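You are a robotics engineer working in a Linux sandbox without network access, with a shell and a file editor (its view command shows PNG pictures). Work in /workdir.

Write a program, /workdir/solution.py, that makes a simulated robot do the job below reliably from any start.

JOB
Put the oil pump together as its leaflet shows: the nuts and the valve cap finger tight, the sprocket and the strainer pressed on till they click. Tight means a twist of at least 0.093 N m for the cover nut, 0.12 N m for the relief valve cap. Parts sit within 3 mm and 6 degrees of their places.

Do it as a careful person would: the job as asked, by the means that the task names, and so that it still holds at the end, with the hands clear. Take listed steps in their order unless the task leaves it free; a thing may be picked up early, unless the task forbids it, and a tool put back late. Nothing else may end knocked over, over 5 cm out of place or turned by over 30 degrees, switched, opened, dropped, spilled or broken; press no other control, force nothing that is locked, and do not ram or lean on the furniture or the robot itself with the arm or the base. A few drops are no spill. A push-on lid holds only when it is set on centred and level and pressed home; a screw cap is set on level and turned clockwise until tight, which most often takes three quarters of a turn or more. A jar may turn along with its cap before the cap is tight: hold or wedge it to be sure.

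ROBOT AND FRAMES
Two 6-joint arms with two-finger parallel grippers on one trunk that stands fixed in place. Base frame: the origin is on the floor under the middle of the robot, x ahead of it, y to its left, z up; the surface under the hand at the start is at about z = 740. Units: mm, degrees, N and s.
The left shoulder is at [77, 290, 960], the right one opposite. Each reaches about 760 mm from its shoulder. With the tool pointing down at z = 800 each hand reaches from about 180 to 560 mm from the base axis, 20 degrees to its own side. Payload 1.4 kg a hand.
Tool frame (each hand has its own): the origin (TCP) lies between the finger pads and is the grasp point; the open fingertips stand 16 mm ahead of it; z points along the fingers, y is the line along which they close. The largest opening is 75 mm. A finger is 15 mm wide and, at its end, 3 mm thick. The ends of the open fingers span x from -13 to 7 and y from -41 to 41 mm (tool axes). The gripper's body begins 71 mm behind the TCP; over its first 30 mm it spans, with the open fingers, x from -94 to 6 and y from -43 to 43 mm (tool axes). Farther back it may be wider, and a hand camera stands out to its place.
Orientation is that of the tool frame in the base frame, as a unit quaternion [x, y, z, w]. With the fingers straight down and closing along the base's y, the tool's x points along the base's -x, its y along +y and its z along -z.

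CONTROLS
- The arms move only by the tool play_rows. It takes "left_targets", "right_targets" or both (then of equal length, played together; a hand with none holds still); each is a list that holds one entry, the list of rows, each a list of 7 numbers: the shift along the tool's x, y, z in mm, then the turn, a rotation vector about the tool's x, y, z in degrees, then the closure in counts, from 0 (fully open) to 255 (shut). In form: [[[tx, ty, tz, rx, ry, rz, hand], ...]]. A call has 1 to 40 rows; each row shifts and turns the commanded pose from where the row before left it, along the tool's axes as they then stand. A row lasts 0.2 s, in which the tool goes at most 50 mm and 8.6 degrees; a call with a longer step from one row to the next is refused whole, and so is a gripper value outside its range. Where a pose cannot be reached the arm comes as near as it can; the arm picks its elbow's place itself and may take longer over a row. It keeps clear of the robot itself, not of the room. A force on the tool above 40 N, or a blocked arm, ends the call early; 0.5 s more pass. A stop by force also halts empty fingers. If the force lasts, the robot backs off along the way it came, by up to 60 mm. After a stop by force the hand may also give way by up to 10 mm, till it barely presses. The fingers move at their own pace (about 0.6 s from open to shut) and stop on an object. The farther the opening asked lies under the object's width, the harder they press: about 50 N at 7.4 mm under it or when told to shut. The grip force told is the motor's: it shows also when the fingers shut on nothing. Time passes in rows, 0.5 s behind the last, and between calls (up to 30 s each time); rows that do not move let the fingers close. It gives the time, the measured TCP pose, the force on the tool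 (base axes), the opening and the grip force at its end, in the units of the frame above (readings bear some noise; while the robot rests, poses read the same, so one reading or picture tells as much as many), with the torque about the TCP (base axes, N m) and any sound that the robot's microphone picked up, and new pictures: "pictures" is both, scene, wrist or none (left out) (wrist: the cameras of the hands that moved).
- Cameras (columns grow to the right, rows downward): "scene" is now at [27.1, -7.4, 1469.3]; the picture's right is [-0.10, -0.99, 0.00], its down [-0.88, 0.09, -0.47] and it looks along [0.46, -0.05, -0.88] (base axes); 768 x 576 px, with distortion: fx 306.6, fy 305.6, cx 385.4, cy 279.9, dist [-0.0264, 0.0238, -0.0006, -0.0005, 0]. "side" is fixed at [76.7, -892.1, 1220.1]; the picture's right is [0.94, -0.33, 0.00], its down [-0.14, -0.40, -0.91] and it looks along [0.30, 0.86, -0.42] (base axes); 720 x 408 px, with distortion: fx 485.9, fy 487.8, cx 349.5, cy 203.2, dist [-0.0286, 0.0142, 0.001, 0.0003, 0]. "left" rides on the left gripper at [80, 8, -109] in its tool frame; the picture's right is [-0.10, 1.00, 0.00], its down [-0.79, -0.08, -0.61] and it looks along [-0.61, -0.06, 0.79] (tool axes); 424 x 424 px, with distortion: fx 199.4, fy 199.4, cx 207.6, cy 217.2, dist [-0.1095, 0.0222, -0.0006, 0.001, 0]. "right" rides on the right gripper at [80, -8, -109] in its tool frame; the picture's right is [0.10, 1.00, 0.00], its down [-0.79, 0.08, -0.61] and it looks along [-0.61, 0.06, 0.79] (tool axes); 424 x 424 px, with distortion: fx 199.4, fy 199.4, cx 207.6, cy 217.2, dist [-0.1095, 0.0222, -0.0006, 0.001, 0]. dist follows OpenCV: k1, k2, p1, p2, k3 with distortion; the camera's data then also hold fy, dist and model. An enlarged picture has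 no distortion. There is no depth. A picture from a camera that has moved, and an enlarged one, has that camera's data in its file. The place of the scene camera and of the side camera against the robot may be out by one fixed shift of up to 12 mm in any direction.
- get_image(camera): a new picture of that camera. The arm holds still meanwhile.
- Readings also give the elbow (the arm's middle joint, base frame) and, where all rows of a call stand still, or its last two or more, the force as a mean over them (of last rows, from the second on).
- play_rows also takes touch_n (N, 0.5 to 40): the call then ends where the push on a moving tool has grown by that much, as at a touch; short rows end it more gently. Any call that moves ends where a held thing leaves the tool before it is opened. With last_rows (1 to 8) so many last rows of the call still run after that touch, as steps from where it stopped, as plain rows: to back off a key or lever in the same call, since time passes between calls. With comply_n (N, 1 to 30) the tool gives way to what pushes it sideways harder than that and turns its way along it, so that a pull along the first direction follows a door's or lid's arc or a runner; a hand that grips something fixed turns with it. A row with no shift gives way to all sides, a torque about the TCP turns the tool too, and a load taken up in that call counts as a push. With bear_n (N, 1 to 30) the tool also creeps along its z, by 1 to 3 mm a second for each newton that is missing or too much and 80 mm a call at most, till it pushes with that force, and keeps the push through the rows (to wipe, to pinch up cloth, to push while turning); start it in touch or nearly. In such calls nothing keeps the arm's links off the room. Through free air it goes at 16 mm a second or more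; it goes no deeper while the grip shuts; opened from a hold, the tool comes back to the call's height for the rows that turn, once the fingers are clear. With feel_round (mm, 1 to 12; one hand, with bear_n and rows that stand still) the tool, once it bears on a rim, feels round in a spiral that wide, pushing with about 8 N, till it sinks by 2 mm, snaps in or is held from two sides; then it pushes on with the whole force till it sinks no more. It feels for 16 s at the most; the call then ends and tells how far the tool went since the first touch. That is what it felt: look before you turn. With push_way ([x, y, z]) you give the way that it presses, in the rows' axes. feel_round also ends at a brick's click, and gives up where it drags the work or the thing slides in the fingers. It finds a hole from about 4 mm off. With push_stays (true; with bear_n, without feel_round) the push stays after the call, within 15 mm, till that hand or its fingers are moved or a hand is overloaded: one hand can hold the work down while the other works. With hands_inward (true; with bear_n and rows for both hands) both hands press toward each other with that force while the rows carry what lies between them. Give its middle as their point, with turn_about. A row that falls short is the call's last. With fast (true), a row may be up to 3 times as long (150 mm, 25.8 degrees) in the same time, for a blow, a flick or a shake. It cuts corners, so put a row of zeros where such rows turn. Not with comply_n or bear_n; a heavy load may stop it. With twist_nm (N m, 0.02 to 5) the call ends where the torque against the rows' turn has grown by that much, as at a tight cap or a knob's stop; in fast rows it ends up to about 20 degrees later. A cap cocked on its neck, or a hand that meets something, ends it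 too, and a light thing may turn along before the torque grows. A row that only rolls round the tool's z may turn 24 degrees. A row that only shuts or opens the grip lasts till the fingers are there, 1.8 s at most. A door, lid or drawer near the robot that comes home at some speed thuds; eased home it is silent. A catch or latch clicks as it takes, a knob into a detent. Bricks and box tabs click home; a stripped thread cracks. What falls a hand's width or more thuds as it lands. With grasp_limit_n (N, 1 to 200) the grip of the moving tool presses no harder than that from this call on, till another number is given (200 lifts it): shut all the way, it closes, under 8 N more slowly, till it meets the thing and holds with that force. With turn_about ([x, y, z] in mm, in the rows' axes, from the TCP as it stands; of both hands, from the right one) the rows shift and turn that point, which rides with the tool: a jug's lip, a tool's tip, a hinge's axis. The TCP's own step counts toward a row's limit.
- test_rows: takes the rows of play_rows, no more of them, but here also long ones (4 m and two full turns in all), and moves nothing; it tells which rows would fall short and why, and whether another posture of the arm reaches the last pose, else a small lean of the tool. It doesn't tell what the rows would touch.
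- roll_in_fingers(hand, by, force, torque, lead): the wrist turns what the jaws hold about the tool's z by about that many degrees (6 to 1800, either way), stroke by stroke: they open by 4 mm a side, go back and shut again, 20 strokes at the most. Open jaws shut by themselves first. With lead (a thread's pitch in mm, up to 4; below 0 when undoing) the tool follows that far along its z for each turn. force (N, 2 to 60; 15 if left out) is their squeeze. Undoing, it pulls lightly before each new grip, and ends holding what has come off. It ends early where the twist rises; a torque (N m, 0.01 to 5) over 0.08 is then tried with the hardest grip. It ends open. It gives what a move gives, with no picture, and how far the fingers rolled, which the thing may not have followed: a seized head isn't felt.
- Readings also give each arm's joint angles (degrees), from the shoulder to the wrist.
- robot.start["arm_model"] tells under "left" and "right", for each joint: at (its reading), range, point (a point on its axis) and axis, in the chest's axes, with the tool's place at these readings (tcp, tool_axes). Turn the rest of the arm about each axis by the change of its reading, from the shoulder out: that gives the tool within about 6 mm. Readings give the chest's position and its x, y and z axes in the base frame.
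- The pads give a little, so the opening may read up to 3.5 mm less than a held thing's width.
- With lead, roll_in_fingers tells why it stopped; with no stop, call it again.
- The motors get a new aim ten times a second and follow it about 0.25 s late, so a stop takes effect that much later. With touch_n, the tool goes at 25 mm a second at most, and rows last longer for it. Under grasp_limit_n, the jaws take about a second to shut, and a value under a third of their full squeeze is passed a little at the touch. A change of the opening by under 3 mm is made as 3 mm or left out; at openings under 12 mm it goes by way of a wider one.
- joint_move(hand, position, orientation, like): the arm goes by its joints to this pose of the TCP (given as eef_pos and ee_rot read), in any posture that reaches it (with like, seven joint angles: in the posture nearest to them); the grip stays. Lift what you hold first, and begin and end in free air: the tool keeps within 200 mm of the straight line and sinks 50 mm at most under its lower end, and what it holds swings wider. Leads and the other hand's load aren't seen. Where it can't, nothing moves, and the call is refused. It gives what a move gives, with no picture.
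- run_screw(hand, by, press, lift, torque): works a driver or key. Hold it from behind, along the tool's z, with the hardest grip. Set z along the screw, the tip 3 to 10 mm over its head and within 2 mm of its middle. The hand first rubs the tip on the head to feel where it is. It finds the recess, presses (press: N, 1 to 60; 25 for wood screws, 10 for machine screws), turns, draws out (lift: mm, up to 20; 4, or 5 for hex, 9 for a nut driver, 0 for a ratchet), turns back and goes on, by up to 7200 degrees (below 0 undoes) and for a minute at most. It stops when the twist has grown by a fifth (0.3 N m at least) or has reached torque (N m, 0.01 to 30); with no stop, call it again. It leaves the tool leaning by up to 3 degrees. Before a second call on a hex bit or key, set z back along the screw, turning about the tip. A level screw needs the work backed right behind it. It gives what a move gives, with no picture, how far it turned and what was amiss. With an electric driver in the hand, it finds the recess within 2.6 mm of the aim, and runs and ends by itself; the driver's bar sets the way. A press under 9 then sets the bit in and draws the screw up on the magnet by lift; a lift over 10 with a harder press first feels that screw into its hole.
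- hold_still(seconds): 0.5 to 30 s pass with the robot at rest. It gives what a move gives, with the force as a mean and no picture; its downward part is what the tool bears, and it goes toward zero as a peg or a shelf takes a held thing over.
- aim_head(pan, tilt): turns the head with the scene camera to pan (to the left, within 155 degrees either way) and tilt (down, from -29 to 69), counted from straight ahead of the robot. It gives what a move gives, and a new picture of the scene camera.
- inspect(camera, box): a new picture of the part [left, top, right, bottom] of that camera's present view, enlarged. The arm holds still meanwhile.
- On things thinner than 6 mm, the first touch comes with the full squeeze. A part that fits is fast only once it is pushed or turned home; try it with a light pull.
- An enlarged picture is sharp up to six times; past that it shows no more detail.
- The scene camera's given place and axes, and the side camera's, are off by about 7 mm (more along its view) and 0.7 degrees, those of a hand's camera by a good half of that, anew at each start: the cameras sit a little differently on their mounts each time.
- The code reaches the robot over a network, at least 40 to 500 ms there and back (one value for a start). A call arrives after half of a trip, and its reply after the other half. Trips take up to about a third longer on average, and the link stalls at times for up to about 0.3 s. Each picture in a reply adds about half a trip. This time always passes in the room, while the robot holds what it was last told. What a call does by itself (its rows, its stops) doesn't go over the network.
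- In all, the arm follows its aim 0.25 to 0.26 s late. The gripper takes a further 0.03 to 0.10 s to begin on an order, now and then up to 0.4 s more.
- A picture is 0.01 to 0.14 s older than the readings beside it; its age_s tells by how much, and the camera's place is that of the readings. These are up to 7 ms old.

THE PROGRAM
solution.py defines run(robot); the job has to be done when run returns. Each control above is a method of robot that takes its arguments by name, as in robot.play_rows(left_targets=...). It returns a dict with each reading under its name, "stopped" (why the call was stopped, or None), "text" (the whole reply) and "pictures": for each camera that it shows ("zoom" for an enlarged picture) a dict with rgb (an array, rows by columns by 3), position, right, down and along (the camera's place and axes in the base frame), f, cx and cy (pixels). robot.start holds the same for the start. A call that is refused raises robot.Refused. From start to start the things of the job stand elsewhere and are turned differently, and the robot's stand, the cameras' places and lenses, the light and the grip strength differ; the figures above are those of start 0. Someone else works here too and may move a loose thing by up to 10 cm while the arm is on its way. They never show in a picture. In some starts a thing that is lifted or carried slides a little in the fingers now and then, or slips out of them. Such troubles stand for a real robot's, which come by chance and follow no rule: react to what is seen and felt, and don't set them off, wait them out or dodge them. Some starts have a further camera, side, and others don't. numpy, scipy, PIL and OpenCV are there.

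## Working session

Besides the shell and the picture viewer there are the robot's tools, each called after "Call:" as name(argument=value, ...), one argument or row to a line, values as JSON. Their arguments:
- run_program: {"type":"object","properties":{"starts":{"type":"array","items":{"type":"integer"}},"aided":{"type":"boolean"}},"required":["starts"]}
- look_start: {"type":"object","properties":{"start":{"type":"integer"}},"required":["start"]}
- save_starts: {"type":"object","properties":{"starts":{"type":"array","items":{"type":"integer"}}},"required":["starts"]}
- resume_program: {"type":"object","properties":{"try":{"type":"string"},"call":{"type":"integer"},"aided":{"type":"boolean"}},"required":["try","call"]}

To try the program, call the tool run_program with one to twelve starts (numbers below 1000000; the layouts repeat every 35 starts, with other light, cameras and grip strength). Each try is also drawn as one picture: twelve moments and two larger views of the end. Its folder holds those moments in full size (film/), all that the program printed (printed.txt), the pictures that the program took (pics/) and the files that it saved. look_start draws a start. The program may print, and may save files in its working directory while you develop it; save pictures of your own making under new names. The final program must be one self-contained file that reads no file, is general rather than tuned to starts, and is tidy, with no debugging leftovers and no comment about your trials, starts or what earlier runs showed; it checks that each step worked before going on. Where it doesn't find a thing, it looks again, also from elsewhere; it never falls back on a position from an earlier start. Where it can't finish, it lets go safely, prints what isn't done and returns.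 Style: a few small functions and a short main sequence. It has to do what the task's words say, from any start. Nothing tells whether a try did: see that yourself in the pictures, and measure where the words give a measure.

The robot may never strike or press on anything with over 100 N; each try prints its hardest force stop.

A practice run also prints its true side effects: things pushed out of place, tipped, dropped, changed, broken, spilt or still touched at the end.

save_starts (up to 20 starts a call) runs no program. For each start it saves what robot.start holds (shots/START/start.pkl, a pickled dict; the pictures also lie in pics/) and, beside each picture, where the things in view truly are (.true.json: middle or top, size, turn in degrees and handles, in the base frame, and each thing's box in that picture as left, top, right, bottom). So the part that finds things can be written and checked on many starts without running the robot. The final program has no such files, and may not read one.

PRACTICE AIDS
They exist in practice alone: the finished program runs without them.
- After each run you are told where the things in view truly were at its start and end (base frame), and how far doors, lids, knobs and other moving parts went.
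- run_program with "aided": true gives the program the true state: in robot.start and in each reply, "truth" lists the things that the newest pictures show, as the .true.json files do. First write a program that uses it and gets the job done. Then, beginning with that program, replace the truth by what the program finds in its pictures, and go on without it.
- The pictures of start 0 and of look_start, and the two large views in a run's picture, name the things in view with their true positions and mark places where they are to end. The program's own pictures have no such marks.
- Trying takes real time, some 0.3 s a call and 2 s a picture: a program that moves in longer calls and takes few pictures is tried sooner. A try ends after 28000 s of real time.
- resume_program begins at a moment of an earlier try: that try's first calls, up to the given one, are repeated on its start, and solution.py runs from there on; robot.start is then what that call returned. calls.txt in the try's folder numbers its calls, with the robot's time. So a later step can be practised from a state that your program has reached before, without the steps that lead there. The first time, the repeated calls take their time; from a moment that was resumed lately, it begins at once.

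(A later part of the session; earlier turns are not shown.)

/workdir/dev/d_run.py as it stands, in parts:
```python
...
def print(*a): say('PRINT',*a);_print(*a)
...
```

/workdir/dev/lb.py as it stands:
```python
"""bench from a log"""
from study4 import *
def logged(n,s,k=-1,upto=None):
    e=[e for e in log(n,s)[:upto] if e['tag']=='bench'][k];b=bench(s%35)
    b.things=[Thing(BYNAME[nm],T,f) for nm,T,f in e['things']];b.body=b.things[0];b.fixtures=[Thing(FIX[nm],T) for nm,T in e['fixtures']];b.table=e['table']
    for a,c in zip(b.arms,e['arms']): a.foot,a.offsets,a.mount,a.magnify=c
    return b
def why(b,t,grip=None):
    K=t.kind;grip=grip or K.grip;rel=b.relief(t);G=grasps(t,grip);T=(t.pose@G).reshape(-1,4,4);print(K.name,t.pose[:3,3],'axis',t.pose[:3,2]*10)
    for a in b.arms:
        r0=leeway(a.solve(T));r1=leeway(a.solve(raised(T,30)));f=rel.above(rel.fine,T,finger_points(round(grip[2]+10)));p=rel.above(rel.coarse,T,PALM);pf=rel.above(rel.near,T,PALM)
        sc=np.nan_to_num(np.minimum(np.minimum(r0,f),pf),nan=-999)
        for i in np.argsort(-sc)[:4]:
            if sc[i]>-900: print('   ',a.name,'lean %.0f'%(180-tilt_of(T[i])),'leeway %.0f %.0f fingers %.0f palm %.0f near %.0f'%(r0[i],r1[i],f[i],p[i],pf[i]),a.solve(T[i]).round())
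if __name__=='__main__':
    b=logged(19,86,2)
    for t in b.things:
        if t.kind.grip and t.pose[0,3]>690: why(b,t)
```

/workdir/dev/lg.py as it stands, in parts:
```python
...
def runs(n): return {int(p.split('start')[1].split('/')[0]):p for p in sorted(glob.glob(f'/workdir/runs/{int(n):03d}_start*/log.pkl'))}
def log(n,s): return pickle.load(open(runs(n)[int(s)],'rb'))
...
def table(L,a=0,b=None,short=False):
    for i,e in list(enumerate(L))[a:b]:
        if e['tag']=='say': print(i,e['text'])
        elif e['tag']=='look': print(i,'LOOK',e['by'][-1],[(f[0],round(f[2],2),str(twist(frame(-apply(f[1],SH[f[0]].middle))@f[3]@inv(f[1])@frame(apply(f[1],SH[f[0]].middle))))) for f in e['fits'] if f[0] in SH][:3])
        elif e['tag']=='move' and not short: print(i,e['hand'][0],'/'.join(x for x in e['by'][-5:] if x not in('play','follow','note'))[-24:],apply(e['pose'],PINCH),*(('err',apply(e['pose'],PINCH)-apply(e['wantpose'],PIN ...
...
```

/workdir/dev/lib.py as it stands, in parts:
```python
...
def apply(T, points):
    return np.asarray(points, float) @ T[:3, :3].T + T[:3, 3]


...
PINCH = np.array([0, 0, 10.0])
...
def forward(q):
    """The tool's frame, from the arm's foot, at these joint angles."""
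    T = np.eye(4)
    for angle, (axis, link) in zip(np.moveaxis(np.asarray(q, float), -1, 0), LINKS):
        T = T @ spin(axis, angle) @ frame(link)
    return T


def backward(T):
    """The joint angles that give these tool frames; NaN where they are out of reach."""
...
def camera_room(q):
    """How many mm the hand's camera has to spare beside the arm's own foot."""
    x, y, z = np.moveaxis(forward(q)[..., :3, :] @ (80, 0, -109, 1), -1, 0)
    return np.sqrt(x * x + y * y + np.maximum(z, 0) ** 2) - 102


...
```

Call:
run_program(
  starts=[455,456,457,458,459,460,461,463,464,465,466,471],
  aided=true,
)

```text
start 455: the program ran to its end; ended at 1675 s after 917 calls; force stops 0; side effects: none; picture: runs/032_start455/film.png
truly, at the start (base frame, mm): oil pump body middle [487.0, -41.0, 776.0], turned -34.0 degrees; drive gear middle [630.0, 237.0, 782.0], turned 123.0 degrees; idler gear middle [416.0, 391.0, 753.0], turned -116.0 degrees; pump cover middle [265.0, 141.0, 755.0], turned 175.0 degrees; relief plunger middle [500.0, -483.0, 751.0], turned -18.0 degrees; relief spring middle [326.0, -28.0, 754.0], turned 151.0 degrees; cover nut middle [305.0, -247.0, 746.0], turned 133.0 degrees; cover nut middle [379.0, -333.0, 746.0], turned 5.0 degrees; cover nut middle [420.0, -456.0, 746.0], turned 2.0 degrees; drive sprocket middle [359.0, 264.0, 750.0], turned -179.0 degrees; relief valve cap middle [314.0, -443.0, 749.0], turned 179.0 degrees; pickup strainer middle [577.0, -209.0, 757.0], turned 86.0 degrees; gear board middle [487.0, 260.0, 749.0], turned -90.0 degrees; valve board middle [477.0, -320.0, 752.0], turned -90.0 degrees
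truly, at the end (base frame, mm): oil pump body middle [487.0, -41.0, 776.0], turned -34.0 degrees; drive gear middle [473.0, -32.0, 798.0], turned 95.0 degrees; idler gear middle [500.0, -50.0, 779.0], turned 130.0 degrees; pump cover middle [486.0, -42.0, 807.0], turned -34.0 degrees; relief plunger middle [565.0, -93.0, 767.0], turned 34.0 degrees; relief spring middle [566.0, -93.0, 792.0], turned -167.0 degrees; cover nut middle [526.0, -67.0, 806.0], turned 138.0 degrees; cover nut middle [465.0, 9.0, 806.0], turned 28.0 degrees; cover nut middle [432.0, -40.0, 806.0], turned 85.0 degrees; drive sprocket middle [473.0, -32.0, 833.0], turned -48.0 degrees; relief valve cap middle [565.0, -93.0, 816.0], turned -53.0 degrees; pickup strainer middle [411.0, 10.0, 806.0], turned 170.0 degrees; valve board middle [477.0, -320.0, 752.0], turned -90.0 degrees; gear board middle [487.0, 260.0, 749.0], turned -90.0 degrees
truly, parts that move: brake pad box right front ear turns from 90 (shut) to 0 (open) degrees: -0 at the start, -0 to -0 on the way, -0 at the end; brake pad box inner wall turns from 90 (shut) to 0 (open) degrees: 0 at the start, 0 to 0 on the way, 0 at the end; brake pad box wall top turns from 90 (shut) to 0 (open) degrees: -0 at the start, -0 to -0 on the way, -0 at the end; brake pad box right side turns from 90 (shut) to 0 (open) degrees: 0 at the start, 0 to 0 on the way, 0 at the end
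Attempt 1 at the idler gear: the idler gear is not where it was.
Attempt 2 at the idler gear: the left arm did not arrive: stopped in row 3 (left hand): the held thing left the tool; the commanded pose is now the measured one.
The oil pump is assembled.
END 11 parts, worst 1.4 mm pump cover; tilts []
MB 328 cpu 145 calls 693 looks 189

start 456: the program ran to its end; ended at 1628 s after 788 calls; force stops 0; side effects: none; picture: runs/032_start456/film.png
truly, at the start (base frame, mm): oil pump body middle [484.0, -22.0, 776.0], turned -88.0 degrees; drive gear middle [682.0, 306.0, 782.0], turned -144.0 degrees; idler gear middle [299.0, 303.0, 753.0], turned -85.0 degrees; pump cover middle [291.0, 98.0, 755.0], turned -107.0 degrees; relief plunger middle [351.0, -145.0, 751.0], turned 111.0 degrees; relief spring middle [319.0, -96.0, 754.0], turned 35.0 degrees; cover nut middle [357.0, -33.0, 746.0], turned 51.0 degrees; cover nut middle [605.0, -490.0, 746.0], turned 54.0 degrees; cover nut middle [309.0, -45.0, 746.0], turned -83.0 degrees; drive sprocket middle [535.0, 230.0, 759.0], turned 137.0 degrees; relief valve cap middle [535.0, -360.0, 749.0], turned -29.0 degrees; pickup strainer middle [267.0, -391.0, 757.0], turned -98.0 degrees; valve board middle [477.0, -320.0, 752.0], turned -90.0 degrees; gear board middle [439.0, 308.0, 749.0], turned -71.0 degrees
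truly, at the end (base frame, mm): oil pump body middle [485.0, -22.0, 776.0], turned -88.0 degrees; drive gear middle [484.0, -6.0, 798.0], turned 173.0 degrees; idler gear middle [485.0, -38.0, 779.0], turned 34.0 degrees; pump cover middle [485.0, -23.0, 807.0], turned -88.0 degrees; relief plunger middle [488.0, -116.0, 767.0], turned 71.0 degrees; relief spring middle [488.0, -117.0, 792.0], turned -163.0 degrees; cover nut middle [486.0, -69.0, 806.0], turned 73.0 degrees; cover nut middle [453.0, 23.0, 806.0], turned 150.0 degrees; cover nut middle [513.0, 25.0, 806.0], turned -36.0 degrees; drive sprocket middle [484.0, -6.0, 833.0], turned 84.0 degrees; relief valve cap middle [487.0, -116.0, 816.0], turned 61.0 degrees; pickup strainer middle [482.0, 70.0, 806.0], turned -118.0 degrees; gear board middle [439.0, 308.0, 749.0], turned -71.0 degrees; valve board middle [477.0, -320.0, 752.0], turned -90.0 degrees
truly, parts that move: brake pad box right front ear turns from 90 (shut) to 0 (open) degrees: -0 at the start, -0 to -0 on the way, -0 at the end; brake pad box inner wall turns from 90 (shut) to 0 (open) degrees: 0 at the start, 0 to 0 on the way, 0 at the end
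The oil pump is assembled.
END 11 parts, worst 1.3 mm relief valve cap; tilts []
MB 271 cpu 80 calls 606 looks 171

start 457: the program ran to its end; ended at 1863 s after 1202 calls; force stops 0; side effects: none; picture: runs/032_start457/film.png
truly, at the start (base frame, mm): oil pump body middle [552.0, 43.0, 776.0], turned -84.0 degrees; drive gear middle [433.0, 513.0, 755.0], turned -168.0 degrees; idler gear middle [416.0, 343.0, 753.0], turned 30.0 degrees; pump cover middle [381.0, 238.0, 755.0], turned 86.0 degrees; relief plunger middle [400.0, -403.0, 751.0], turned 104.0 degrees; relief spring middle [566.0, -139.0, 754.0], turned -59.0 degrees; cover nut middle [379.0, 107.0, 746.0], turned -180.0 degrees; cover nut middle [667.0, -262.0, 746.0], turned -47.0 degrees; cover nut middle [456.0, -279.0, 746.0], turned 92.0 degrees; drive sprocket middle [403.0, 33.0, 750.0], turned -112.0 degrees; relief valve cap middle [359.0, -285.0, 749.0], turned -81.0 degrees; pickup strainer middle [365.0, -140.0, 757.0], turned 89.0 degrees; gear board middle [493.0, 307.0, 749.0], turned -86.0 degrees; valve board middle [527.0, -270.0, 752.0], turned -90.0 degrees
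truly, at the end (base frame, mm): oil pump body middle [552.0, 43.0, 776.0], turned -84.0 degrees; drive gear middle [551.0, 59.0, 798.0], turned 107.0 degrees; idler gear middle [554.0, 27.0, 779.0], turned 16.0 degrees; pump cover middle [552.0, 43.0, 807.0], turned -84.0 degrees; relief plunger middle [561.0, -51.0, 767.0], turned 84.0 degrees; relief spring middle [562.0, -51.0, 792.0], turned -58.0 degrees; cover nut middle [557.0, -4.0, 806.0], turned 134.0 degrees; cover nut middle [578.0, 92.0, 806.0], turned 27.0 degrees; cover nut middle [518.0, 86.0, 806.0], turned 146.0 degrees; drive sprocket middle [551.0, 59.0, 833.0], turned -143.0 degrees; relief valve cap middle [561.0, -51.0, 816.0], turned -52.0 degrees; pickup strainer middle [544.0, 135.0, 806.0], turned -157.0 degrees; brake pad box right front ear middle [-74.0, -567.0, 741.0], turned to -0.0 degrees (shut 90.0, open 0.0); gear board middle [493.0, 307.0, 749.0], turned -86.0 degrees; brake pad box inner wall middle [-26.0, -680.0, 741.0], turned to 0.0 degrees (shut 90.0, open 0.0)
truly, parts that move: brake pad box right front ear turns from 90 (shut) to 0 (open) degrees: -0 at the start, -0 to -0 on the way, -0 at the end; brake pad box inner wall turns from 90 (shut) to 0 (open) degrees: 0 at the start, 0 to 0 on the way, 0 at the end; brake pad box wall top turns from 90 (shut) to 0 (open) degrees: -0 at the start, -0 to -0 on the way, -0 at the end; brake pad box right side turns from 90 (shut) to 0 (open) degrees: 0 at the start, 0 to 0 on the way, 0 at the end
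The oil pump is assembled.
END 11 parts, worst 1.7 mm pickup strainer; tilts []
MB 319 cpu 84 calls 962 looks 229

start 458: the program ran to its end; ended at 2143 s after 1046 calls; force stops 0; side effects: none; picture: runs/032_start458/film.png
truly, at the start (base frame, mm): oil pump body middle [289.0, 322.0, 776.0], turned -78.0 degrees; drive gear middle [301.0, -21.0, 782.0], turned -26.0 degrees; idler gear middle [417.0, 57.0, 753.0], turned -99.0 degrees; pump cover middle [254.0, 98.0, 755.0], turned -72.0 degrees; relief plunger middle [319.0, -389.0, 751.0], turned 2.0 degrees; relief spring middle [333.0, -357.0, 754.0], turned -179.0 degrees; cover nut middle [458.0, 61.0, 746.0], turned -131.0 degrees; cover nut middle [314.0, -462.0, 746.0], turned 24.0 degrees; cover nut middle [215.0, -193.0, 746.0], turned 167.0 degrees; drive sprocket middle [528.0, 348.0, 750.0], turned -57.0 degrees; relief valve cap middle [257.0, -107.0, 749.0], turned 175.0 degrees; pickup strainer middle [302.0, -269.0, 757.0], turned 162.0 degrees; valve board middle [427.0, -270.0, 752.0], turned -90.0 degrees; gear board middle [437.0, 310.0, 749.0], turned -90.0 degrees
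truly, at the end (base frame, mm): oil pump body middle [289.0, 322.0, 776.0], turned -78.0 degrees; drive gear middle [285.0, 338.0, 798.0], turned 102.0 degrees; idler gear middle [292.0, 307.0, 779.0], turned 171.0 degrees; pump cover middle [288.0, 323.0, 807.0], turned -78.0 degrees; relief plunger middle [309.0, 231.0, 767.0], turned 155.0 degrees; relief spring middle [309.0, 229.0, 792.0], turned -173.0 degrees; cover nut middle [299.0, 276.0, 806.0], turned -39.0 degrees; cover nut middle [250.0, 361.0, 806.0], turned 113.0 degrees; cover nut middle [308.0, 374.0, 806.0], turned -106.0 degrees; drive sprocket middle [285.0, 338.0, 833.0], turned 122.0 degrees; relief valve cap middle [309.0, 231.0, 816.0], turned -116.0 degrees; pickup strainer middle [269.0, 412.0, 806.0], turned -43.0 degrees; valve board middle [427.0, -270.0, 752.0], turned -90.0 degrees; gear board middle [437.0, 310.0, 749.0], turned -90.0 degrees
truly, parts that move: brake pad box inner wall turns from 90 (shut) to 0 (open) degrees: 0 at the start, 0 to 0 on the way, 0 at the end
Attempt 1 at the drive gear: the left arm did not arrive: it was held up.
Attempt 2 at the drive gear: the left arm did not arrive: it was held up.
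Attempt 3 at the drive gear: the left arm did not arrive: it was held up.
Attempt 1 at the idler gear: the idler gear is not where it was.
The oil pump is assembled.
END 11 parts, worst 1.4 mm pump cover; tilts []
MB 332 cpu 277 calls 773 looks 214

start 459: the program ran to its end; ended at 1766 s after 1024 calls; force stops 0; side effects: none; picture: runs/032_start459/film.png
truly, at the start (base frame, mm): oil pump body middle [525.0, -72.0, 776.0], turned 3.0 degrees; drive gear middle [380.0, 396.0, 782.0], turned 127.0 degrees; idler gear middle [530.0, 111.0, 753.0], turned 87.0 degrees; pump cover middle [381.0, 166.0, 755.0], turned 10.0 degrees; relief plunger middle [401.0, 82.0, 751.0], turned -10.0 degrees; relief spring middle [416.0, -216.0, 754.0], turned 135.0 degrees; cover nut middle [291.0, 18.0, 746.0], turned -96.0 degrees; cover nut middle [465.0, -305.0, 746.0], turned 138.0 degrees; cover nut middle [277.0, -57.0, 746.0], turned 62.0 degrees; drive sprocket middle [627.0, 159.0, 750.0], turned -56.0 degrees; relief valve cap middle [425.0, -346.0, 749.0], turned 95.0 degrees; pickup strainer middle [356.0, -219.0, 757.0], turned -37.0 degrees; valve board middle [527.0, -270.0, 752.0], turned -90.0 degrees; gear board middle [537.0, 310.0, 749.0], turned -90.0 degrees
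truly, at the end (base frame, mm): oil pump body middle [525.0, -72.0, 776.0], turned 3.0 degrees; drive gear middle [509.0, -73.0, 798.0], turned 8.0 degrees; idler gear middle [541.0, -71.0, 779.0], turned 65.0 degrees; pump cover middle [526.0, -72.0, 807.0], turned 3.0 degrees; relief plunger middle [619.0, -67.0, 767.0], turned -32.0 degrees; relief spring middle [619.0, -66.0, 792.0], turned -155.0 degrees; cover nut middle [480.0, -104.0, 806.0], turned -108.0 degrees; cover nut middle [572.0, -70.0, 806.0], turned 132.0 degrees; cover nut middle [477.0, -44.0, 806.0], turned 25.0 degrees; drive sprocket middle [509.0, -73.0, 833.0], turned -82.0 degrees; relief valve cap middle [619.0, -67.0, 816.0], turned 122.0 degrees; pickup strainer middle [433.0, -76.0, 806.0], turned -133.0 degrees; brake pad box right front ear middle [-73.0, -567.0, 741.0], turned to -0.0 degrees (shut 90.0, open 0.0); brake pad box inner wall middle [-26.0, -680.0, 741.0], turned to 0.0 degrees (shut 90.0, open 0.0)
truly, parts that move: brake pad box right front ear turns from 90 (shut) to 0 (open) degrees: -0 at the start, -0 to -0 on the way, -0 at the end; brake pad box inner wall turns from 90 (shut) to 0 (open) degrees: 0 at the start, 0 to 0 on the way, 0 at the end; brake pad box wall top turns from 90 (shut) to 0 (open) degrees: -0 at the start, -0 to -0 on the way, -0 at the end; brake pad box front wall turns from 90 (shut) to 0 (open) degrees: -0 at the start, -0 to -0 on the way, -0 at the end
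The oil pump is assembled.
END 11 parts, worst 1.1 mm relief spring; tilts []
MB 312 cpu 83 calls 808 looks 205

start 460: the program ran to its end; ended at 1880 s after 925 calls; force stops 0; side effects: none; picture: runs/032_start460/film.png
truly, at the start (base frame, mm): oil pump body middle [453.0, 38.0, 776.0], turned -11.0 degrees; drive gear middle [375.0, 432.0, 782.0], turned -75.0 degrees; idler gear middle [521.0, 393.0, 753.0], turned 174.0 degrees; pump cover middle [315.0, 307.0, 755.0], turned -101.0 degrees; relief plunger middle [296.0, -132.0, 751.0], turned -136.0 degrees; relief spring middle [408.0, -101.0, 754.0], turned -168.0 degrees; cover nut middle [246.0, -212.0, 746.0], turned -11.0 degrees; cover nut middle [398.0, -168.0, 746.0], turned 100.0 degrees; cover nut middle [405.0, -217.0, 746.0], turned 14.0 degrees; drive sprocket middle [441.0, 201.0, 750.0], turned 81.0 degrees; relief valve cap middle [557.0, -237.0, 749.0], turned -45.0 degrees; pickup strainer middle [326.0, -204.0, 757.0], turned 149.0 degrees; gear board middle [495.0, 266.0, 749.0], turned -70.0 degrees; valve board middle [477.0, -270.0, 752.0], turned -90.0 degrees
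truly, at the end (base frame, mm): oil pump body middle [453.0, 38.0, 776.0], turned -11.0 degrees; drive gear middle [438.0, 41.0, 798.0], turned -107.0 degrees; idler gear middle [469.0, 35.0, 779.0], turned 152.0 degrees; pump cover middle [453.0, 37.0, 807.0], turned -11.0 degrees; relief plunger middle [545.0, 20.0, 767.0], turned -104.0 degrees; relief spring middle [546.0, 20.0, 792.0], turned -147.0 degrees; cover nut middle [402.0, 17.0, 806.0], turned -115.0 degrees; cover nut middle [499.0, 29.0, 806.0], turned 88.0 degrees; cover nut middle [414.0, 76.0, 806.0], turned 39.0 degrees; drive sprocket middle [438.0, 41.0, 833.0], turned -137.0 degrees; relief valve cap middle [545.0, 20.0, 816.0], turned 9.0 degrees; pickup strainer middle [363.0, 56.0, 806.0], turned -104.0 degrees; valve board middle [477.0, -270.0, 752.0], turned -90.0 degrees; brake pad box right front ear middle [-124.0, -567.0, 741.0], turned to -0.0 degrees (shut 90.0, open 0.0)
truly, parts that move: brake pad box inner wall turns from 90 (shut) to 0 (open) degrees: 0 at the start, 0 to 0 on the way, 0 at the end; brake pad box right front ear turns from 90 (shut) to 0 (open) degrees: -0 at the start, -0 to -0 on the way, -0 at the end; brake pad box wall top turns from 90 (shut) to 0 (open) degrees: -0 at the start, -0 to -0 on the way, -0 at the end; brake pad box front wall turns from 90 (shut) to 0 (open) degrees: -0 at the start, -0 to -0 on the way, -0 at the end
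Attempt 1 at the cover: the left arm did not arrive: stopped in row 7 (left hand): the held thing left the tool; the commanded pose is now the measured one.
Attempt 1 at the strainer: the right arm did not arrive: stopped in row 14 (right hand): the held thing left the tool; the commanded pose is now the measured one.
The oil pump is assembled.
END 11 parts, worst 1.0 mm pump cover; tilts []
MB 321 cpu 103 calls 701 looks 189

start 461: the program ran to its end; ended at 1978 s after 951 calls; force stops 0; side effects: none; picture: runs/032_start461/film.png
truly, at the start (base frame, mm): oil pump body middle [459.0, 90.0, 776.0], turned -90.0 degrees; drive gear middle [379.0, 377.0, 782.0], turned 106.0 degrees; idler gear middle [451.0, 509.0, 753.0], turned 157.0 degrees; pump cover middle [236.0, 50.0, 755.0], turned 70.0 degrees; relief plunger middle [364.0, -362.0, 751.0], turned 167.0 degrees; relief spring middle [253.0, -337.0, 754.0], turned -56.0 degrees; cover nut middle [388.0, -74.0, 746.0], turned 13.0 degrees; cover nut middle [529.0, -135.0, 746.0], turned -111.0 degrees; cover nut middle [502.0, -70.0, 746.0], turned 77.0 degrees; drive sprocket middle [459.0, 375.0, 768.0], turned -87.0 degrees; relief valve cap middle [364.0, -280.0, 749.0], turned 65.0 degrees; pickup strainer middle [243.0, -125.0, 757.0], turned -40.0 degrees; valve board middle [427.0, -220.0, 752.0], turned -90.0 degrees; gear board middle [493.0, 352.0, 749.0], turned -100.0 degrees
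truly, at the end (base frame, mm): oil pump body middle [459.0, 90.0, 776.0], turned -90.0 degrees; drive gear middle [460.0, 106.0, 798.0], turned 60.0 degrees; idler gear middle [459.0, 74.0, 779.0], turned 98.0 degrees; pump cover middle [460.0, 90.0, 807.0], turned -90.0 degrees; relief plunger middle [459.0, -4.0, 767.0], turned 146.0 degrees; relief spring middle [458.0, -4.0, 792.0], turned -133.0 degrees; cover nut middle [490.0, 136.0, 806.0], turned -27.0 degrees; cover nut middle [430.0, 136.0, 806.0], turned -81.0 degrees; cover nut middle [459.0, 43.0, 806.0], turned 92.0 degrees; drive sprocket middle [460.0, 106.0, 833.0], turned -130.0 degrees; relief valve cap middle [459.0, -4.0, 816.0], turned 81.0 degrees; pickup strainer middle [460.0, 182.0, 806.0], turned -75.0 degrees; valve board middle [427.0, -220.0, 752.0], turned -90.0 degrees; gear board middle [493.0, 352.0, 749.0], turned -100.0 degrees
truly, parts that move: brake pad box right front ear turns from 90 (shut) to 0 (open) degrees: -0 at the start, -0 to -0 on the way, -0 at the end; brake pad box inner wall turns from 90 (shut) to 0 (open) degrees: 0 at the start, 0 to 0 on the way, 0 at the end
Attempt 1 at the idler gear: the left arm did not arrive: stopped in row 4 (left hand): the held thing left the tool; the commanded pose is now the measured one.
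Attempt 1 at the cover: the left arm did not arrive: stopped in row 18 (left hand): the held thing left the tool; the commanded pose is now the measured one.
Attempt 1 at the spring: the spring is not where it was.
Attempt 1 at the strainer: the left arm did not arrive: stopped in row 7 (left hand): the held thing left the tool; the commanded pose is now the measured one.
The oil pump is assembled.
END 11 parts, worst 1.0 mm relief spring; tilts []
MB 306 cpu 147 calls 698 looks 194

start 463: the program ran to its end; ended at 1550 s after 813 calls; force stops 0; side effects: none; picture: runs/032_start463/film.png
truly, at the start (base frame, mm): oil pump body middle [402.0, 15.0, 776.0], turned -159.0 degrees; drive gear middle [255.0, 308.0, 782.0], turned -55.0 degrees; idler gear middle [335.0, 221.0, 753.0], turned 18.0 degrees; pump cover middle [215.0, 196.0, 755.0], turned 176.0 degrees; relief plunger middle [315.0, -332.0, 748.0], turned -92.0 degrees; relief spring middle [289.0, -199.0, 754.0], turned -145.0 degrees; cover nut middle [227.0, -92.0, 746.0], turned -60.0 degrees; cover nut middle [566.0, -65.0, 746.0], turned 155.0 degrees; cover nut middle [349.0, -192.0, 746.0], turned -25.0 degrees; drive sprocket middle [396.0, 404.0, 750.0], turned 29.0 degrees; relief valve cap middle [222.0, -372.0, 749.0], turned -174.0 degrees; pickup strainer middle [424.0, -166.0, 757.0], turned 63.0 degrees; valve board middle [383.0, -359.0, 752.0], turned -81.0 degrees; gear board middle [424.0, 256.0, 749.0], turned -88.0 degrees
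truly, at the end (base frame, mm): oil pump body middle [402.0, 15.0, 776.0], turned -159.0 degrees; drive gear middle [416.0, 20.0, 798.0], turned -55.0 degrees; idler gear middle [387.0, 9.0, 779.0], turned -150.0 degrees; pump cover middle [402.0, 14.0, 807.0], turned -159.0 degrees; relief plunger middle [314.0, -19.0, 767.0], turned -71.0 degrees; relief spring middle [315.0, -19.0, 792.0], turned 7.0 degrees; cover nut middle [456.0, 3.0, 806.0], turned 92.0 degrees; cover nut middle [358.0, -2.0, 806.0], turned -148.0 degrees; cover nut middle [434.0, 59.0, 806.0], turned -29.0 degrees; drive sprocket middle [416.0, 20.0, 833.0], turned 112.0 degrees; relief valve cap middle [314.0, -19.0, 816.0], turned 41.0 degrees; pickup strainer middle [488.0, 48.0, 806.0], turned -161.0 degrees; valve board middle [383.0, -359.0, 752.0], turned -81.0 degrees; gear board middle [424.0, 256.0, 749.0], turned -88.0 degrees
The oil pump is assembled.
END 11 parts, worst 1.2 mm drive sprocket; tilts []
MB 318 cpu 80 calls 626 looks 176

start 464: the program ran to its end; ended at 1496 s after 798 calls; force stops 0; side effects: none; picture: runs/032_start464/film.png
truly, at the start (base frame, mm): oil pump body middle [384.0, -52.0, 776.0], turned 174.0 degrees; drive gear middle [371.0, 319.0, 790.0], turned -81.0 degrees; idler gear middle [507.0, 299.0, 753.0], turned 106.0 degrees; pump cover middle [235.0, 158.0, 755.0], turned 93.0 degrees; relief plunger middle [417.0, -164.0, 751.0], turned 86.0 degrees; relief spring middle [230.0, -293.0, 754.0], turned -15.0 degrees; cover nut middle [432.0, -453.0, 746.0], turned -92.0 degrees; cover nut middle [351.0, -279.0, 746.0], turned 50.0 degrees; cover nut middle [309.0, -470.0, 746.0], turned 64.0 degrees;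 drive sprocket middle [531.0, 75.0, 750.0], turned 12.0 degrees; relief valve cap middle [557.0, -273.0, 753.0], turned -100.0 degrees; pickup strainer middle [237.0, -467.0, 757.0], turned -132.0 degrees; gear board middle [382.0, 249.0, 749.0], turned -81.0 degrees; valve board middle [498.0, -306.0, 752.0], turned -97.0 degrees
truly, at the end (base frame, mm): oil pump body middle [384.0, -52.0, 776.0], turned 174.0 degrees; drive gear middle [400.0, -54.0, 798.0], turned -157.0 degrees; idler gear middle [368.0, -51.0, 779.0], turned 32.0 degrees; pump cover middle [384.0, -52.0, 807.0], turned 173.0 degrees; relief plunger middle [290.0, -42.0, 767.0], turned 107.0 degrees; relief spring middle [289.0, -42.0, 792.0], turned -115.0 degrees; cover nut middle [426.0, -87.0, 806.0], turned -34.0 degrees; cover nut middle [337.0, -47.0, 806.0], turned 136.0 degrees; cover nut middle [433.0, -27.0, 806.0], turned -156.0 degrees; drive sprocket middle [400.0, -54.0, 833.0], turned -15.0 degrees; relief valve cap middle [290.0, -42.0, 816.0], turned -171.0 degrees; pickup strainer middle [475.0, -62.0, 806.0], turned 150.0 degrees; gear board middle [381.0, 250.0, 749.0], turned -81.0 degrees; valve board middle [498.0, -306.0, 752.0], turned -97.0 degrees
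truly, parts that move: brake pad box right front ear turns from 90 (shut) to 0 (open) degrees: -0 at the start, -0 to -0 on the way, -0 at the end
The oil pump is assembled.
END 11 parts, worst 1.5 mm relief spring; tilts []
MB 324 cpu 88 calls 613 looks 174

start 465: the program ran to its end; ended at 1930 s after 1034 calls; force stops 2, the hardest at 40 N; side effects: none; picture: runs/032_start465/film.png
truly, at the start (base frame, mm): oil pump body middle [536.0, -79.0, 776.0], turned 0.0 degrees; drive gear middle [673.0, 479.0, 782.0], turned 14.0 degrees; idler gear middle [547.0, 118.0, 753.0], turned -132.0 degrees; pump cover middle [431.0, 132.0, 755.0], turned 85.0 degrees; relief plunger middle [686.0, -192.0, 751.0], turned -112.0 degrees; relief spring middle [426.0, -171.0, 754.0], turned -130.0 degrees; cover nut middle [366.0, -55.0, 746.0], turned -155.0 degrees; cover nut middle [608.0, -428.0, 746.0], turned 96.0 degrees; cover nut middle [415.0, -235.0, 746.0], turned -117.0 degrees; drive sprocket middle [418.0, 385.0, 750.0], turned -22.0 degrees; relief valve cap middle [508.0, -236.0, 749.0], turned 57.0 degrees; pickup strainer middle [449.0, -310.0, 757.0], turned -49.0 degrees; gear board middle [587.0, 310.0, 749.0], turned -90.0 degrees; valve board middle [577.0, -270.0, 752.0], turned -90.0 degrees; brake pad box right front ear middle [-24.0, -567.0, 741.0], turned to -0.0 degrees (shut 90.0, open 0.0); brake pad box inner wall middle [24.0, -680.0, 741.0], turned to 0.0 degrees (shut 90.0, open 0.0)
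truly, at the end (base frame, mm): oil pump body middle [536.0, -79.0, 776.0], turned 0.0 degrees; drive gear middle [520.0, -79.0, 798.0], turned -39.0 degrees; idler gear middle [552.0, -79.0, 779.0], turned -163.0 degrees; pump cover middle [536.0, -80.0, 807.0], turned 0.0 degrees; relief plunger middle [630.0, -79.0, 767.0], turned -94.0 degrees; relief spring middle [629.0, -78.0, 792.0], turned -77.0 degrees; cover nut middle [583.0, -79.0, 806.0], turned -110.0 degrees; cover nut middle [490.0, -109.0, 806.0], turned 130.0 degrees; cover nut middle [490.0, -49.0, 806.0], turned -36.0 degrees; drive sprocket middle [520.0, -79.0, 833.0], turned -15.0 degrees; relief valve cap middle [630.0, -79.0, 816.0], turned 122.0 degrees; pickup strainer middle [444.0, -79.0, 806.0], turned -102.0 degrees; brake pad box right front ear middle [-24.0, -567.0, 741.0], turned to -0.0 degrees (shut 90.0, open 0.0); brake pad box inner wall middle [24.0, -680.0, 741.0], turned to 0.0 degrees (shut 90.0, open 0.0); brake pad box wall top middle [-1.0, -680.0, 741.0], turned to -0.0 degrees (shut 90.0, open 0.0); brake pad box right side middle [-121.0, -567.0, 741.0], turned to 0.0 degrees (shut 90.0, open 0.0)
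truly, parts that move: brake pad box right front ear turns from 90 (shut) to 0 (open) degrees: -0 at the start, -0 to -0 on the way, -0 at the end; brake pad box inner wall turns from 90 (shut) to 0 (open) degrees: 0 at the start, 0 to 0 on the way, 0 at the end; brake pad box wall top turns from 90 (shut) to 0 (open) degrees: -0 at the start, -0 to -0 on the way, -0 at the end; brake pad box right side turns from 90 (shut) to 0 (open) degrees: 0 at the start, 0 to 0 on the way, 0 at the end
The oil pump is assembled.
END 11 parts, worst 1.4 mm relief spring; tilts []
MB 312 cpu 82 calls 816 looks 207

start 466: the program ran to its end; ended at 2307 s after 1186 calls; force stops 0; side effects: none; picture: runs/032_start466/film.png
truly, at the start (base frame, mm): oil pump body middle [543.0, 48.0, 776.0], turned 91.0 degrees; drive gear middle [741.0, 295.0, 782.0], turned -156.0 degrees; idler gear middle [477.0, 436.0, 759.0], turned 106.0 degrees; pump cover middle [382.0, 166.0, 755.0], turned 95.0 degrees; relief plunger middle [390.0, 59.0, 751.0], turned 16.0 degrees; relief spring middle [391.0, -369.0, 754.0], turned -140.0 degrees; cover nut middle [375.0, -79.0, 746.0], turned 50.0 degrees; cover nut middle [490.0, -343.0, 746.0], turned 64.0 degrees; cover nut middle [361.0, -289.0, 746.0], turned -126.0 degrees; drive sprocket middle [583.0, 487.0, 759.0], turned 11.0 degrees; relief valve cap middle [429.0, -60.0, 749.0], turned 81.0 degrees; pickup strainer middle [476.0, -442.0, 757.0], turned 77.0 degrees; valve board middle [577.0, -270.0, 752.0], turned -90.0 degrees; gear board middle [559.0, 347.0, 749.0], turned -84.0 degrees; brake pad box right front ear middle [-23.0, -567.0, 741.0], turned to -0.0 degrees (shut 90.0, open 0.0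)
truly, at the end (base frame, mm): oil pump body middle [543.0, 48.0, 776.0], turned 91.0 degrees; drive gear middle [544.0, 32.0, 798.0], turned 163.0 degrees; idler gear middle [543.0, 64.0, 779.0], turned -140.0 degrees; pump cover middle [544.0, 47.0, 807.0], turned 91.0 degrees; relief plunger middle [541.0, 142.0, 767.0], turned 33.0 degrees; relief spring middle [541.0, 142.0, 792.0], turned -11.0 degrees; cover nut middle [542.0, 95.0, 806.0], turned 93.0 degrees; cover nut middle [574.0, 3.0, 806.0], turned 83.0 degrees; cover nut middle [514.0, 1.0, 806.0], turned -155.0 degrees; drive sprocket middle [544.0, 32.0, 833.0], turned -39.0 degrees; relief valve cap middle [541.0, 142.0, 816.0], turned 142.0 degrees; pickup strainer middle [545.0, -44.0, 806.0], turned 160.0 degrees; brake pad box right front ear middle [-23.0, -567.0, 741.0], turned to -0.0 degrees (shut 90.0, open 0.0); brake pad box inner wall middle [24.0, -680.0, 741.0], turned to 0.0 degrees (shut 90.0, open 0.0); brake pad box wall top middle [-1.0, -680.0, 741.0], turned to -0.0 degrees (shut 90.0, open 0.0); brake pad box right side middle [-121.0, -567.0, 741.0], turned to 0.0 degrees (shut 90.0, open 0.0)
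truly, parts that move: brake pad box right front ear turns from 90 (shut) to 0 (open) degrees: -0 at the start, -0 to -0 on the way, -0 at the end; brake pad box inner wall turns from 90 (shut) to 0 (open) degrees: 0 at the start, 0 to 0 on the way, 0 at the end; brake pad box wall top turns from 90 (shut) to 0 (open) degrees: -0 at the start, -0 to -0 on the way, -0 at the end; brake pad box right side turns from 90 (shut) to 0 (open) degrees: 0 at the start, 0 to 0 on the way, 0 at the end
Attempt 1 at the cover: the cover is not seen in the hand.
The oil pump is assembled.
END 11 parts, worst 1.4 mm pump cover; tilts []
MB 329 cpu 150 calls 935 looks 228

start 471: the program ran to its end; ended at 1818 s after 1075 calls; force stops 0; side effects: none; picture: runs/032_start471/film.png
truly, at the start (base frame, mm): oil pump body middle [514.0, -159.0, 776.0], turned -4.0 degrees; drive gear middle [521.0, -19.0, 782.0], turned -15.0 degrees; idler gear middle [723.0, 96.0, 753.0], turned 5.0 degrees; pump cover middle [475.0, 242.0, 755.0], turned -31.0 degrees; relief plunger middle [508.0, -482.0, 751.0], turned 165.0 degrees; relief spring middle [704.0, -167.0, 754.0], turned -102.0 degrees; cover nut middle [639.0, -61.0, 746.0], turned -9.0 degrees; cover nut middle [732.0, -287.0, 746.0], turned -127.0 degrees; cover nut middle [492.0, -304.0, 746.0], turned 171.0 degrees; drive sprocket middle [429.0, 25.0, 750.0], turned 2.0 degrees; relief valve cap middle [570.0, -356.0, 749.0], turned -45.0 degrees; pickup strainer middle [408.0, -343.0, 757.0], turned -126.0 degrees; brake pad box right front ear middle [26.0, -667.0, 741.0], turned to -0.0 degrees (shut 90.0, open 0.0); gear board middle [637.0, 210.0, 749.0], turned -90.0 degrees; brake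 pad box inner wall middle [74.0, -780.0, 741.0], turned to 0.0 degrees (shut 90.0, open 0.0); brake pad box wall top middle [49.0, -780.0, 741.0], turned to -0.0 degrees (shut 90.0, open 0.0)
truly, at the end (base frame, mm): oil pump body middle [514.0, -159.0, 776.0], turned -4.0 degrees; drive gear middle [498.0, -158.0, 798.0], turned -25.0 degrees; idler gear middle [530.0, -160.0, 779.0], turned -138.0 degrees; pump cover middle [515.0, -160.0, 807.0], turned -4.0 degrees; relief plunger middle [608.0, -165.0, 767.0], turned -179.0 degrees; relief spring middle [609.0, -165.0, 792.0], turned -108.0 degrees; cover nut middle [470.0, -126.0, 806.0], turned 28.0 degrees; cover nut middle [466.0, -186.0, 806.0], turned -135.0 degrees; cover nut middle [561.0, -162.0, 806.0], turned -116.0 degrees; drive sprocket middle [498.0, -158.0, 833.0], turned 47.0 degrees; relief valve cap middle [608.0, -165.0, 816.0], turned 55.0 degrees; pickup strainer middle [422.0, -153.0, 806.0], turned -71.0 degrees; brake pad box right front ear middle [26.0, -667.0, 741.0], turned to -0.0 degrees (shut 90.0, open 0.0)
truly, parts that move: brake pad box right front ear turns from 90 (shut) to 0 (open) degrees: -0 at the start, -0 to -0 on the way, -0 at the end; brake pad box inner wall turns from 90 (shut) to 0 (open) degrees: 0 at the start, 0 to 0 on the way, 0 at the end; brake pad box wall top turns from 90 (shut) to 0 (open) degrees: -0 at the start, -0 to -0 on the way, -0 at the end; brake pad box right side turns from 90 (shut) to 0 (open) degrees: 0 at the start, 0 to 0 on the way, 0 at the end
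Attempt 1 at the idler gear: no way was found to bring the idler gear to its place.
The oil pump is assembled.
END 11 parts, worst 1.4 mm pump cover; tilts []
MB 332 cpu 112 calls 845 looks 207
```

```bash
cd /workdir/dev; export OPENBLAS_NUM_THREADS=1; cat > t.py <<'E'
from lb import *
L=log(32,458)
for i,e in enumerate(L):
    if e['tag']=='say' and 'held up' in e['text']:
        m=[x for x in L[i-3:i] if x['tag']=='move'][-1];print(i,m['by'][-5:],'q',m['q'],'aim',backward(m['aim']),apply(m['pose'],PINCH),m['F'],[l for l in m['text'].split('\n') if 'short' in l or 'row' in l][:2])
table(L,0,75,short=True)
L=log(32,465)
for i,e in enumerate(L):
    if e['tag']=='move' and e['stopped'] and 'torque' not in e['stopped']: print(i,e['by'],e['stopped'][:150],e['F']);table(L,i-3,i+4)
E
python3 t.py | cut -c1-260 | grep -v LOOK
```

```text
18 ['calibrate', 'travel', 'play', 'play', 'ease'] q [  28.8  -46.   144.2   63.1   11.9 -107.5] aim [  44.   -60.7  146.9   69.9   24.7 -105.5] [244.9 326.6 951.1] [-1.6, 0.6, 0.5] []
47 ['calibrate', 'travel', 'play', 'play', 'ease'] q [-30.7 -38.7 151.7  57.3 -27.   98.8] aim [-32.1 -44.5 155.4  56.4 -28.1  99. ] [245.2 331.8 920.5] [0.2, -0.3, -0.5] []
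79 ['calibrate', 'travel', 'play', 'play', 'ease'] q [ -9.7 -38.9 144.2  64.9 -10.9  97.2] aim [-27.5 -52.2 149.2  66.7 -25.1 100.5] [225.5 357.1 927.3] [0.1, 0.1, -0.4] []
10 survey 11 parts ['strainer 75']
17 left cal [0.] foot [-7.9 11.7 -0.7] off [-0.3 -1.4  0.5 -2.3  0.4  1.1] mag 1.0028
18 PRINT Attempt 1 at the drive gear: the left arm did not arrive: it was held up.
29 survey 11 parts ['strainer 75']
46 left cal [0.5 1.5 1.1 1.  1.  0.5] foot [-11.   13.4  -1.7] off [-0.5  0.4 -0.2 -2.8  0.6  1. ] mag 1.0025
47 PRINT Attempt 2 at the drive gear: the left arm did not arrive: it was held up.
61 survey 11 parts ['strainer 75']
124 ['feed', 'feed', 'slide', 'slide', 'play', 'play'] stopped in row 5 (right hand): the force on the tool passed its limit at 40 N (the readings are from after the stop); the commanded pose is now the me [0.3, -0.6, -0.9]
121 r approach/slide/slide [534.7 -86.6 817.1] err [-1.2 -0.8 -1.2] F [ 0.4 -0.1  0. ] Mz 0.0 w 38.5  
122 r feed/slide/slide [535.3 -86.1 811.4] err [-0.6 -0.3  0.3] F [ 0.4 -0.7 -1.3] Mz 0.0 w 38.5  
123 r feed/slide/slide [535.6 -85.9 810.3] err [-0.3 -0.1  4.9] F [-2.2 -1.2  2.4] Mz -0.01 w 38.5  
124 r feed/slide/slide [535.  -84.9 801.4] err [-0.6  1.  -1.6] F [ 0.3 -0.6 -0.9] Mz -0.04 w 38.5 stopped in row 5 (right hand): the force on the tool passed its limit at 40 N (the reading {'stops so far': '1, the hardest at 40 N'}
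125   fed [-0.9  0.9 -1.6]: at [16.8 -0.3 39.8] tilt 0.5 yaw -29 F [0.3, -0.6, -0.9] Mz -0.04 w 38.5 lag 0.0 stopped in row 5 (right hand): the force 
126 r ount/put_in/release/ease [534.9 -84.5 801.7] F [ 0.6  0.2 -0.9] Mz -0.05 w 38.5  {'stops so far': '1, the hardest at 40 N'}
127 r put_in/release/open_to [535.1 -84.9 801.5] F [ 0.5 -0.2  0. ] Mz 0.0 w 49.7  {'stops so far': '1, the hardest at 40 N'}
1000 ['mount', 'tighten', 'swing', 'swing', 'play', 'play'] stopped in row 3 (right hand): the force on the tool passed its limit at 40 N (the readings are from after the stop); the commanded pose is now the me [0.1, 0.0, 0.2]
997 r tighten/swing/swing [613.5 -86.3 831.7] F [4.9 2.5 1.2] Mz 0.02 w 20.9  {'stops so far': '1, the hardest at 40 N'}
998   stroke 49 of 50 Mz0 -0.02: at [95.2 -0.8 70.9] tilt 0.0 yaw -9 F [4.9, 2.5, 1.2] Mz 0.02 w 20.9 lag 9.8  
999 r mount/tighten/open_to [612.8 -85.3 831.1] F [-0.2 -1.5  1. ] Mz 0.01 w 34.6  {'stops so far': '1, the hardest at 40 N'}
1000 r tighten/swing/swing [611.1 -84.5 821.3] F [0.1 0.  0.2] Mz 0.02 w 34.6 stopped in row 3 (right hand): the force on the tool passed its limit at 40 N (the reading {'stops so far': '2, the hardest at 40 N'}
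1001 r approach/slide/slide [611.9 -84.8 834.1] err [0.3 0.6 3.7] F [2.3 0.  0.8] Mz -0.07 w 34.6  {'stops so far': '2, the hardest at 40 N'}
1002 r close_in/slide/slide [612.5 -85.  833.8] err [0.7 0.2 2.1] F [-1.  -0.3  0.5] Mz -0.03 w 34.6  {'stops so far': '2, the hardest at 40 N'}
1003 r close_in/slide/slide [611.6 -85.8 830.8] err [-0.3 -0.6 -0.8] F [1.9 1.  0.5] Mz -0.03 w 34.6  {'stops so far': '2, the hardest at 40 N'}
```

```bash
cd /workdir/dev; export OPENBLAS_NUM_THREADS=1; cat > t.py <<'E'
from lb import *
L=log(32,458)
for i in (15,44,76):
    for m in L[i-3:i+2]:
        if m['tag']=='move' and 'out of reach' in (m['text'] or ''): print(i,m['q'],[l[:330] for l in m['text'].split('\n') if 'reach' in l])
import glob
print('all short rows in runs 22-32')
for n in range(22,33):
    for s in runs(n):
        for i,m in enumerate(log(n,s)):
            if m['tag']=='move' and 'out of reach' in (m['text'] or ''):
                q=m['q'];c=forward(q)@(80,0,-109,1);print(n,s,i,m['hand'],m['by'][-5:-2],q.round(),'cam',c[:3].round(),'room %.0f'%camera_room(q))
E
python3 t.py | cut -c1-420
```

```text
15 [  28.9  -46.1  144.2   62.9   12.1 -107.4] ["left hand out of reach, approached as far as the arm can: row 8 (row 8: the arm would meet the robot's body; short by 6.0 mm and 3.0 degrees)"]
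44 [-30.7 -38.6 151.7  57.3 -27.   98.8] ["left hand out of reach, approached as far as the arm can: row 7 (row 7: the arm would meet the robot's body; short by 7.0 mm and 3.0 degrees)"]
76 [ -9.6 -39.  144.3  64.8 -10.8  97.5] ["left hand out of reach, approached as far as the arm can: row 13 (row 13: the arm would meet the robot's body; short by 5.0 mm and 6.0 degrees)"]
all short rows in runs 22-32
22 64 680 right ['approach', 'slide', 'slide'] [   4.   82.   29.   77.  -54. -105.] cam [ 535.   10. -203.] room 433
22 64 682 right ['close_in', 'slide', 'slide'] [   4.   80.   34.   80.  -52. -104.] cam [ 511.    9. -203.] room 409
22 64 684 right ['close_in', 'slide', 'slide'] [   4.   80.   33.   79.  -52. -104.] cam [ 517.   10. -202.] room 415
22 64 687 right ['rise', 'slide', 'slide'] [   4.   79.   37.   81.  -52. -105.] cam [ 501.    8. -202.] room 399
28 166 521 left ['overlook', 'move', 'travel'] [-84.  55.  50.  76. -24.  82.] cam [ 185. -453.   67.] room 392
29 296 214 left ['overlook', 'move', 'travel'] [ 67. -37. 126.  85.   6. -20.] cam [ 44. -18. 136.] room 42
29 296 314 left ['overlook', 'move', 'travel'] [ 55. -37. 128.  84.  -0. -25.] cam [ 46. -24. 125.] room 33
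32 458 15 left ['calibrate', 'calibrate', 'travel'] [  29.  -46.  144.   63.   12. -107.] cam [193. -39. 120.] room 129
32 458 44 left ['calibrate', 'calibrate', 'travel'] [-31. -39. 152.  57. -27.  99.] cam [185.  47. 100.] room 114
32 458 50 left ['rise', 'slide', 'slide'] [-31. -39. 152.  57. -27.  99.] cam [184.  48. 100.] room 113
32 458 52 left ['rise', 'slide', 'slide'] [-31. -39. 152.  57. -27.  99.] cam [184.  48. 101.] room 113
32 458 76 left ['calibrate', 'calibrate', 'travel'] [-10. -39. 144.  65. -11.  97.] cam [160. 106.  95.] room 113
32 461 777 left ['overlook', 'move', 'travel'] [-77.  54.  51.  58.   4. 101.] cam [ 235. -509.   25.] room 459
```

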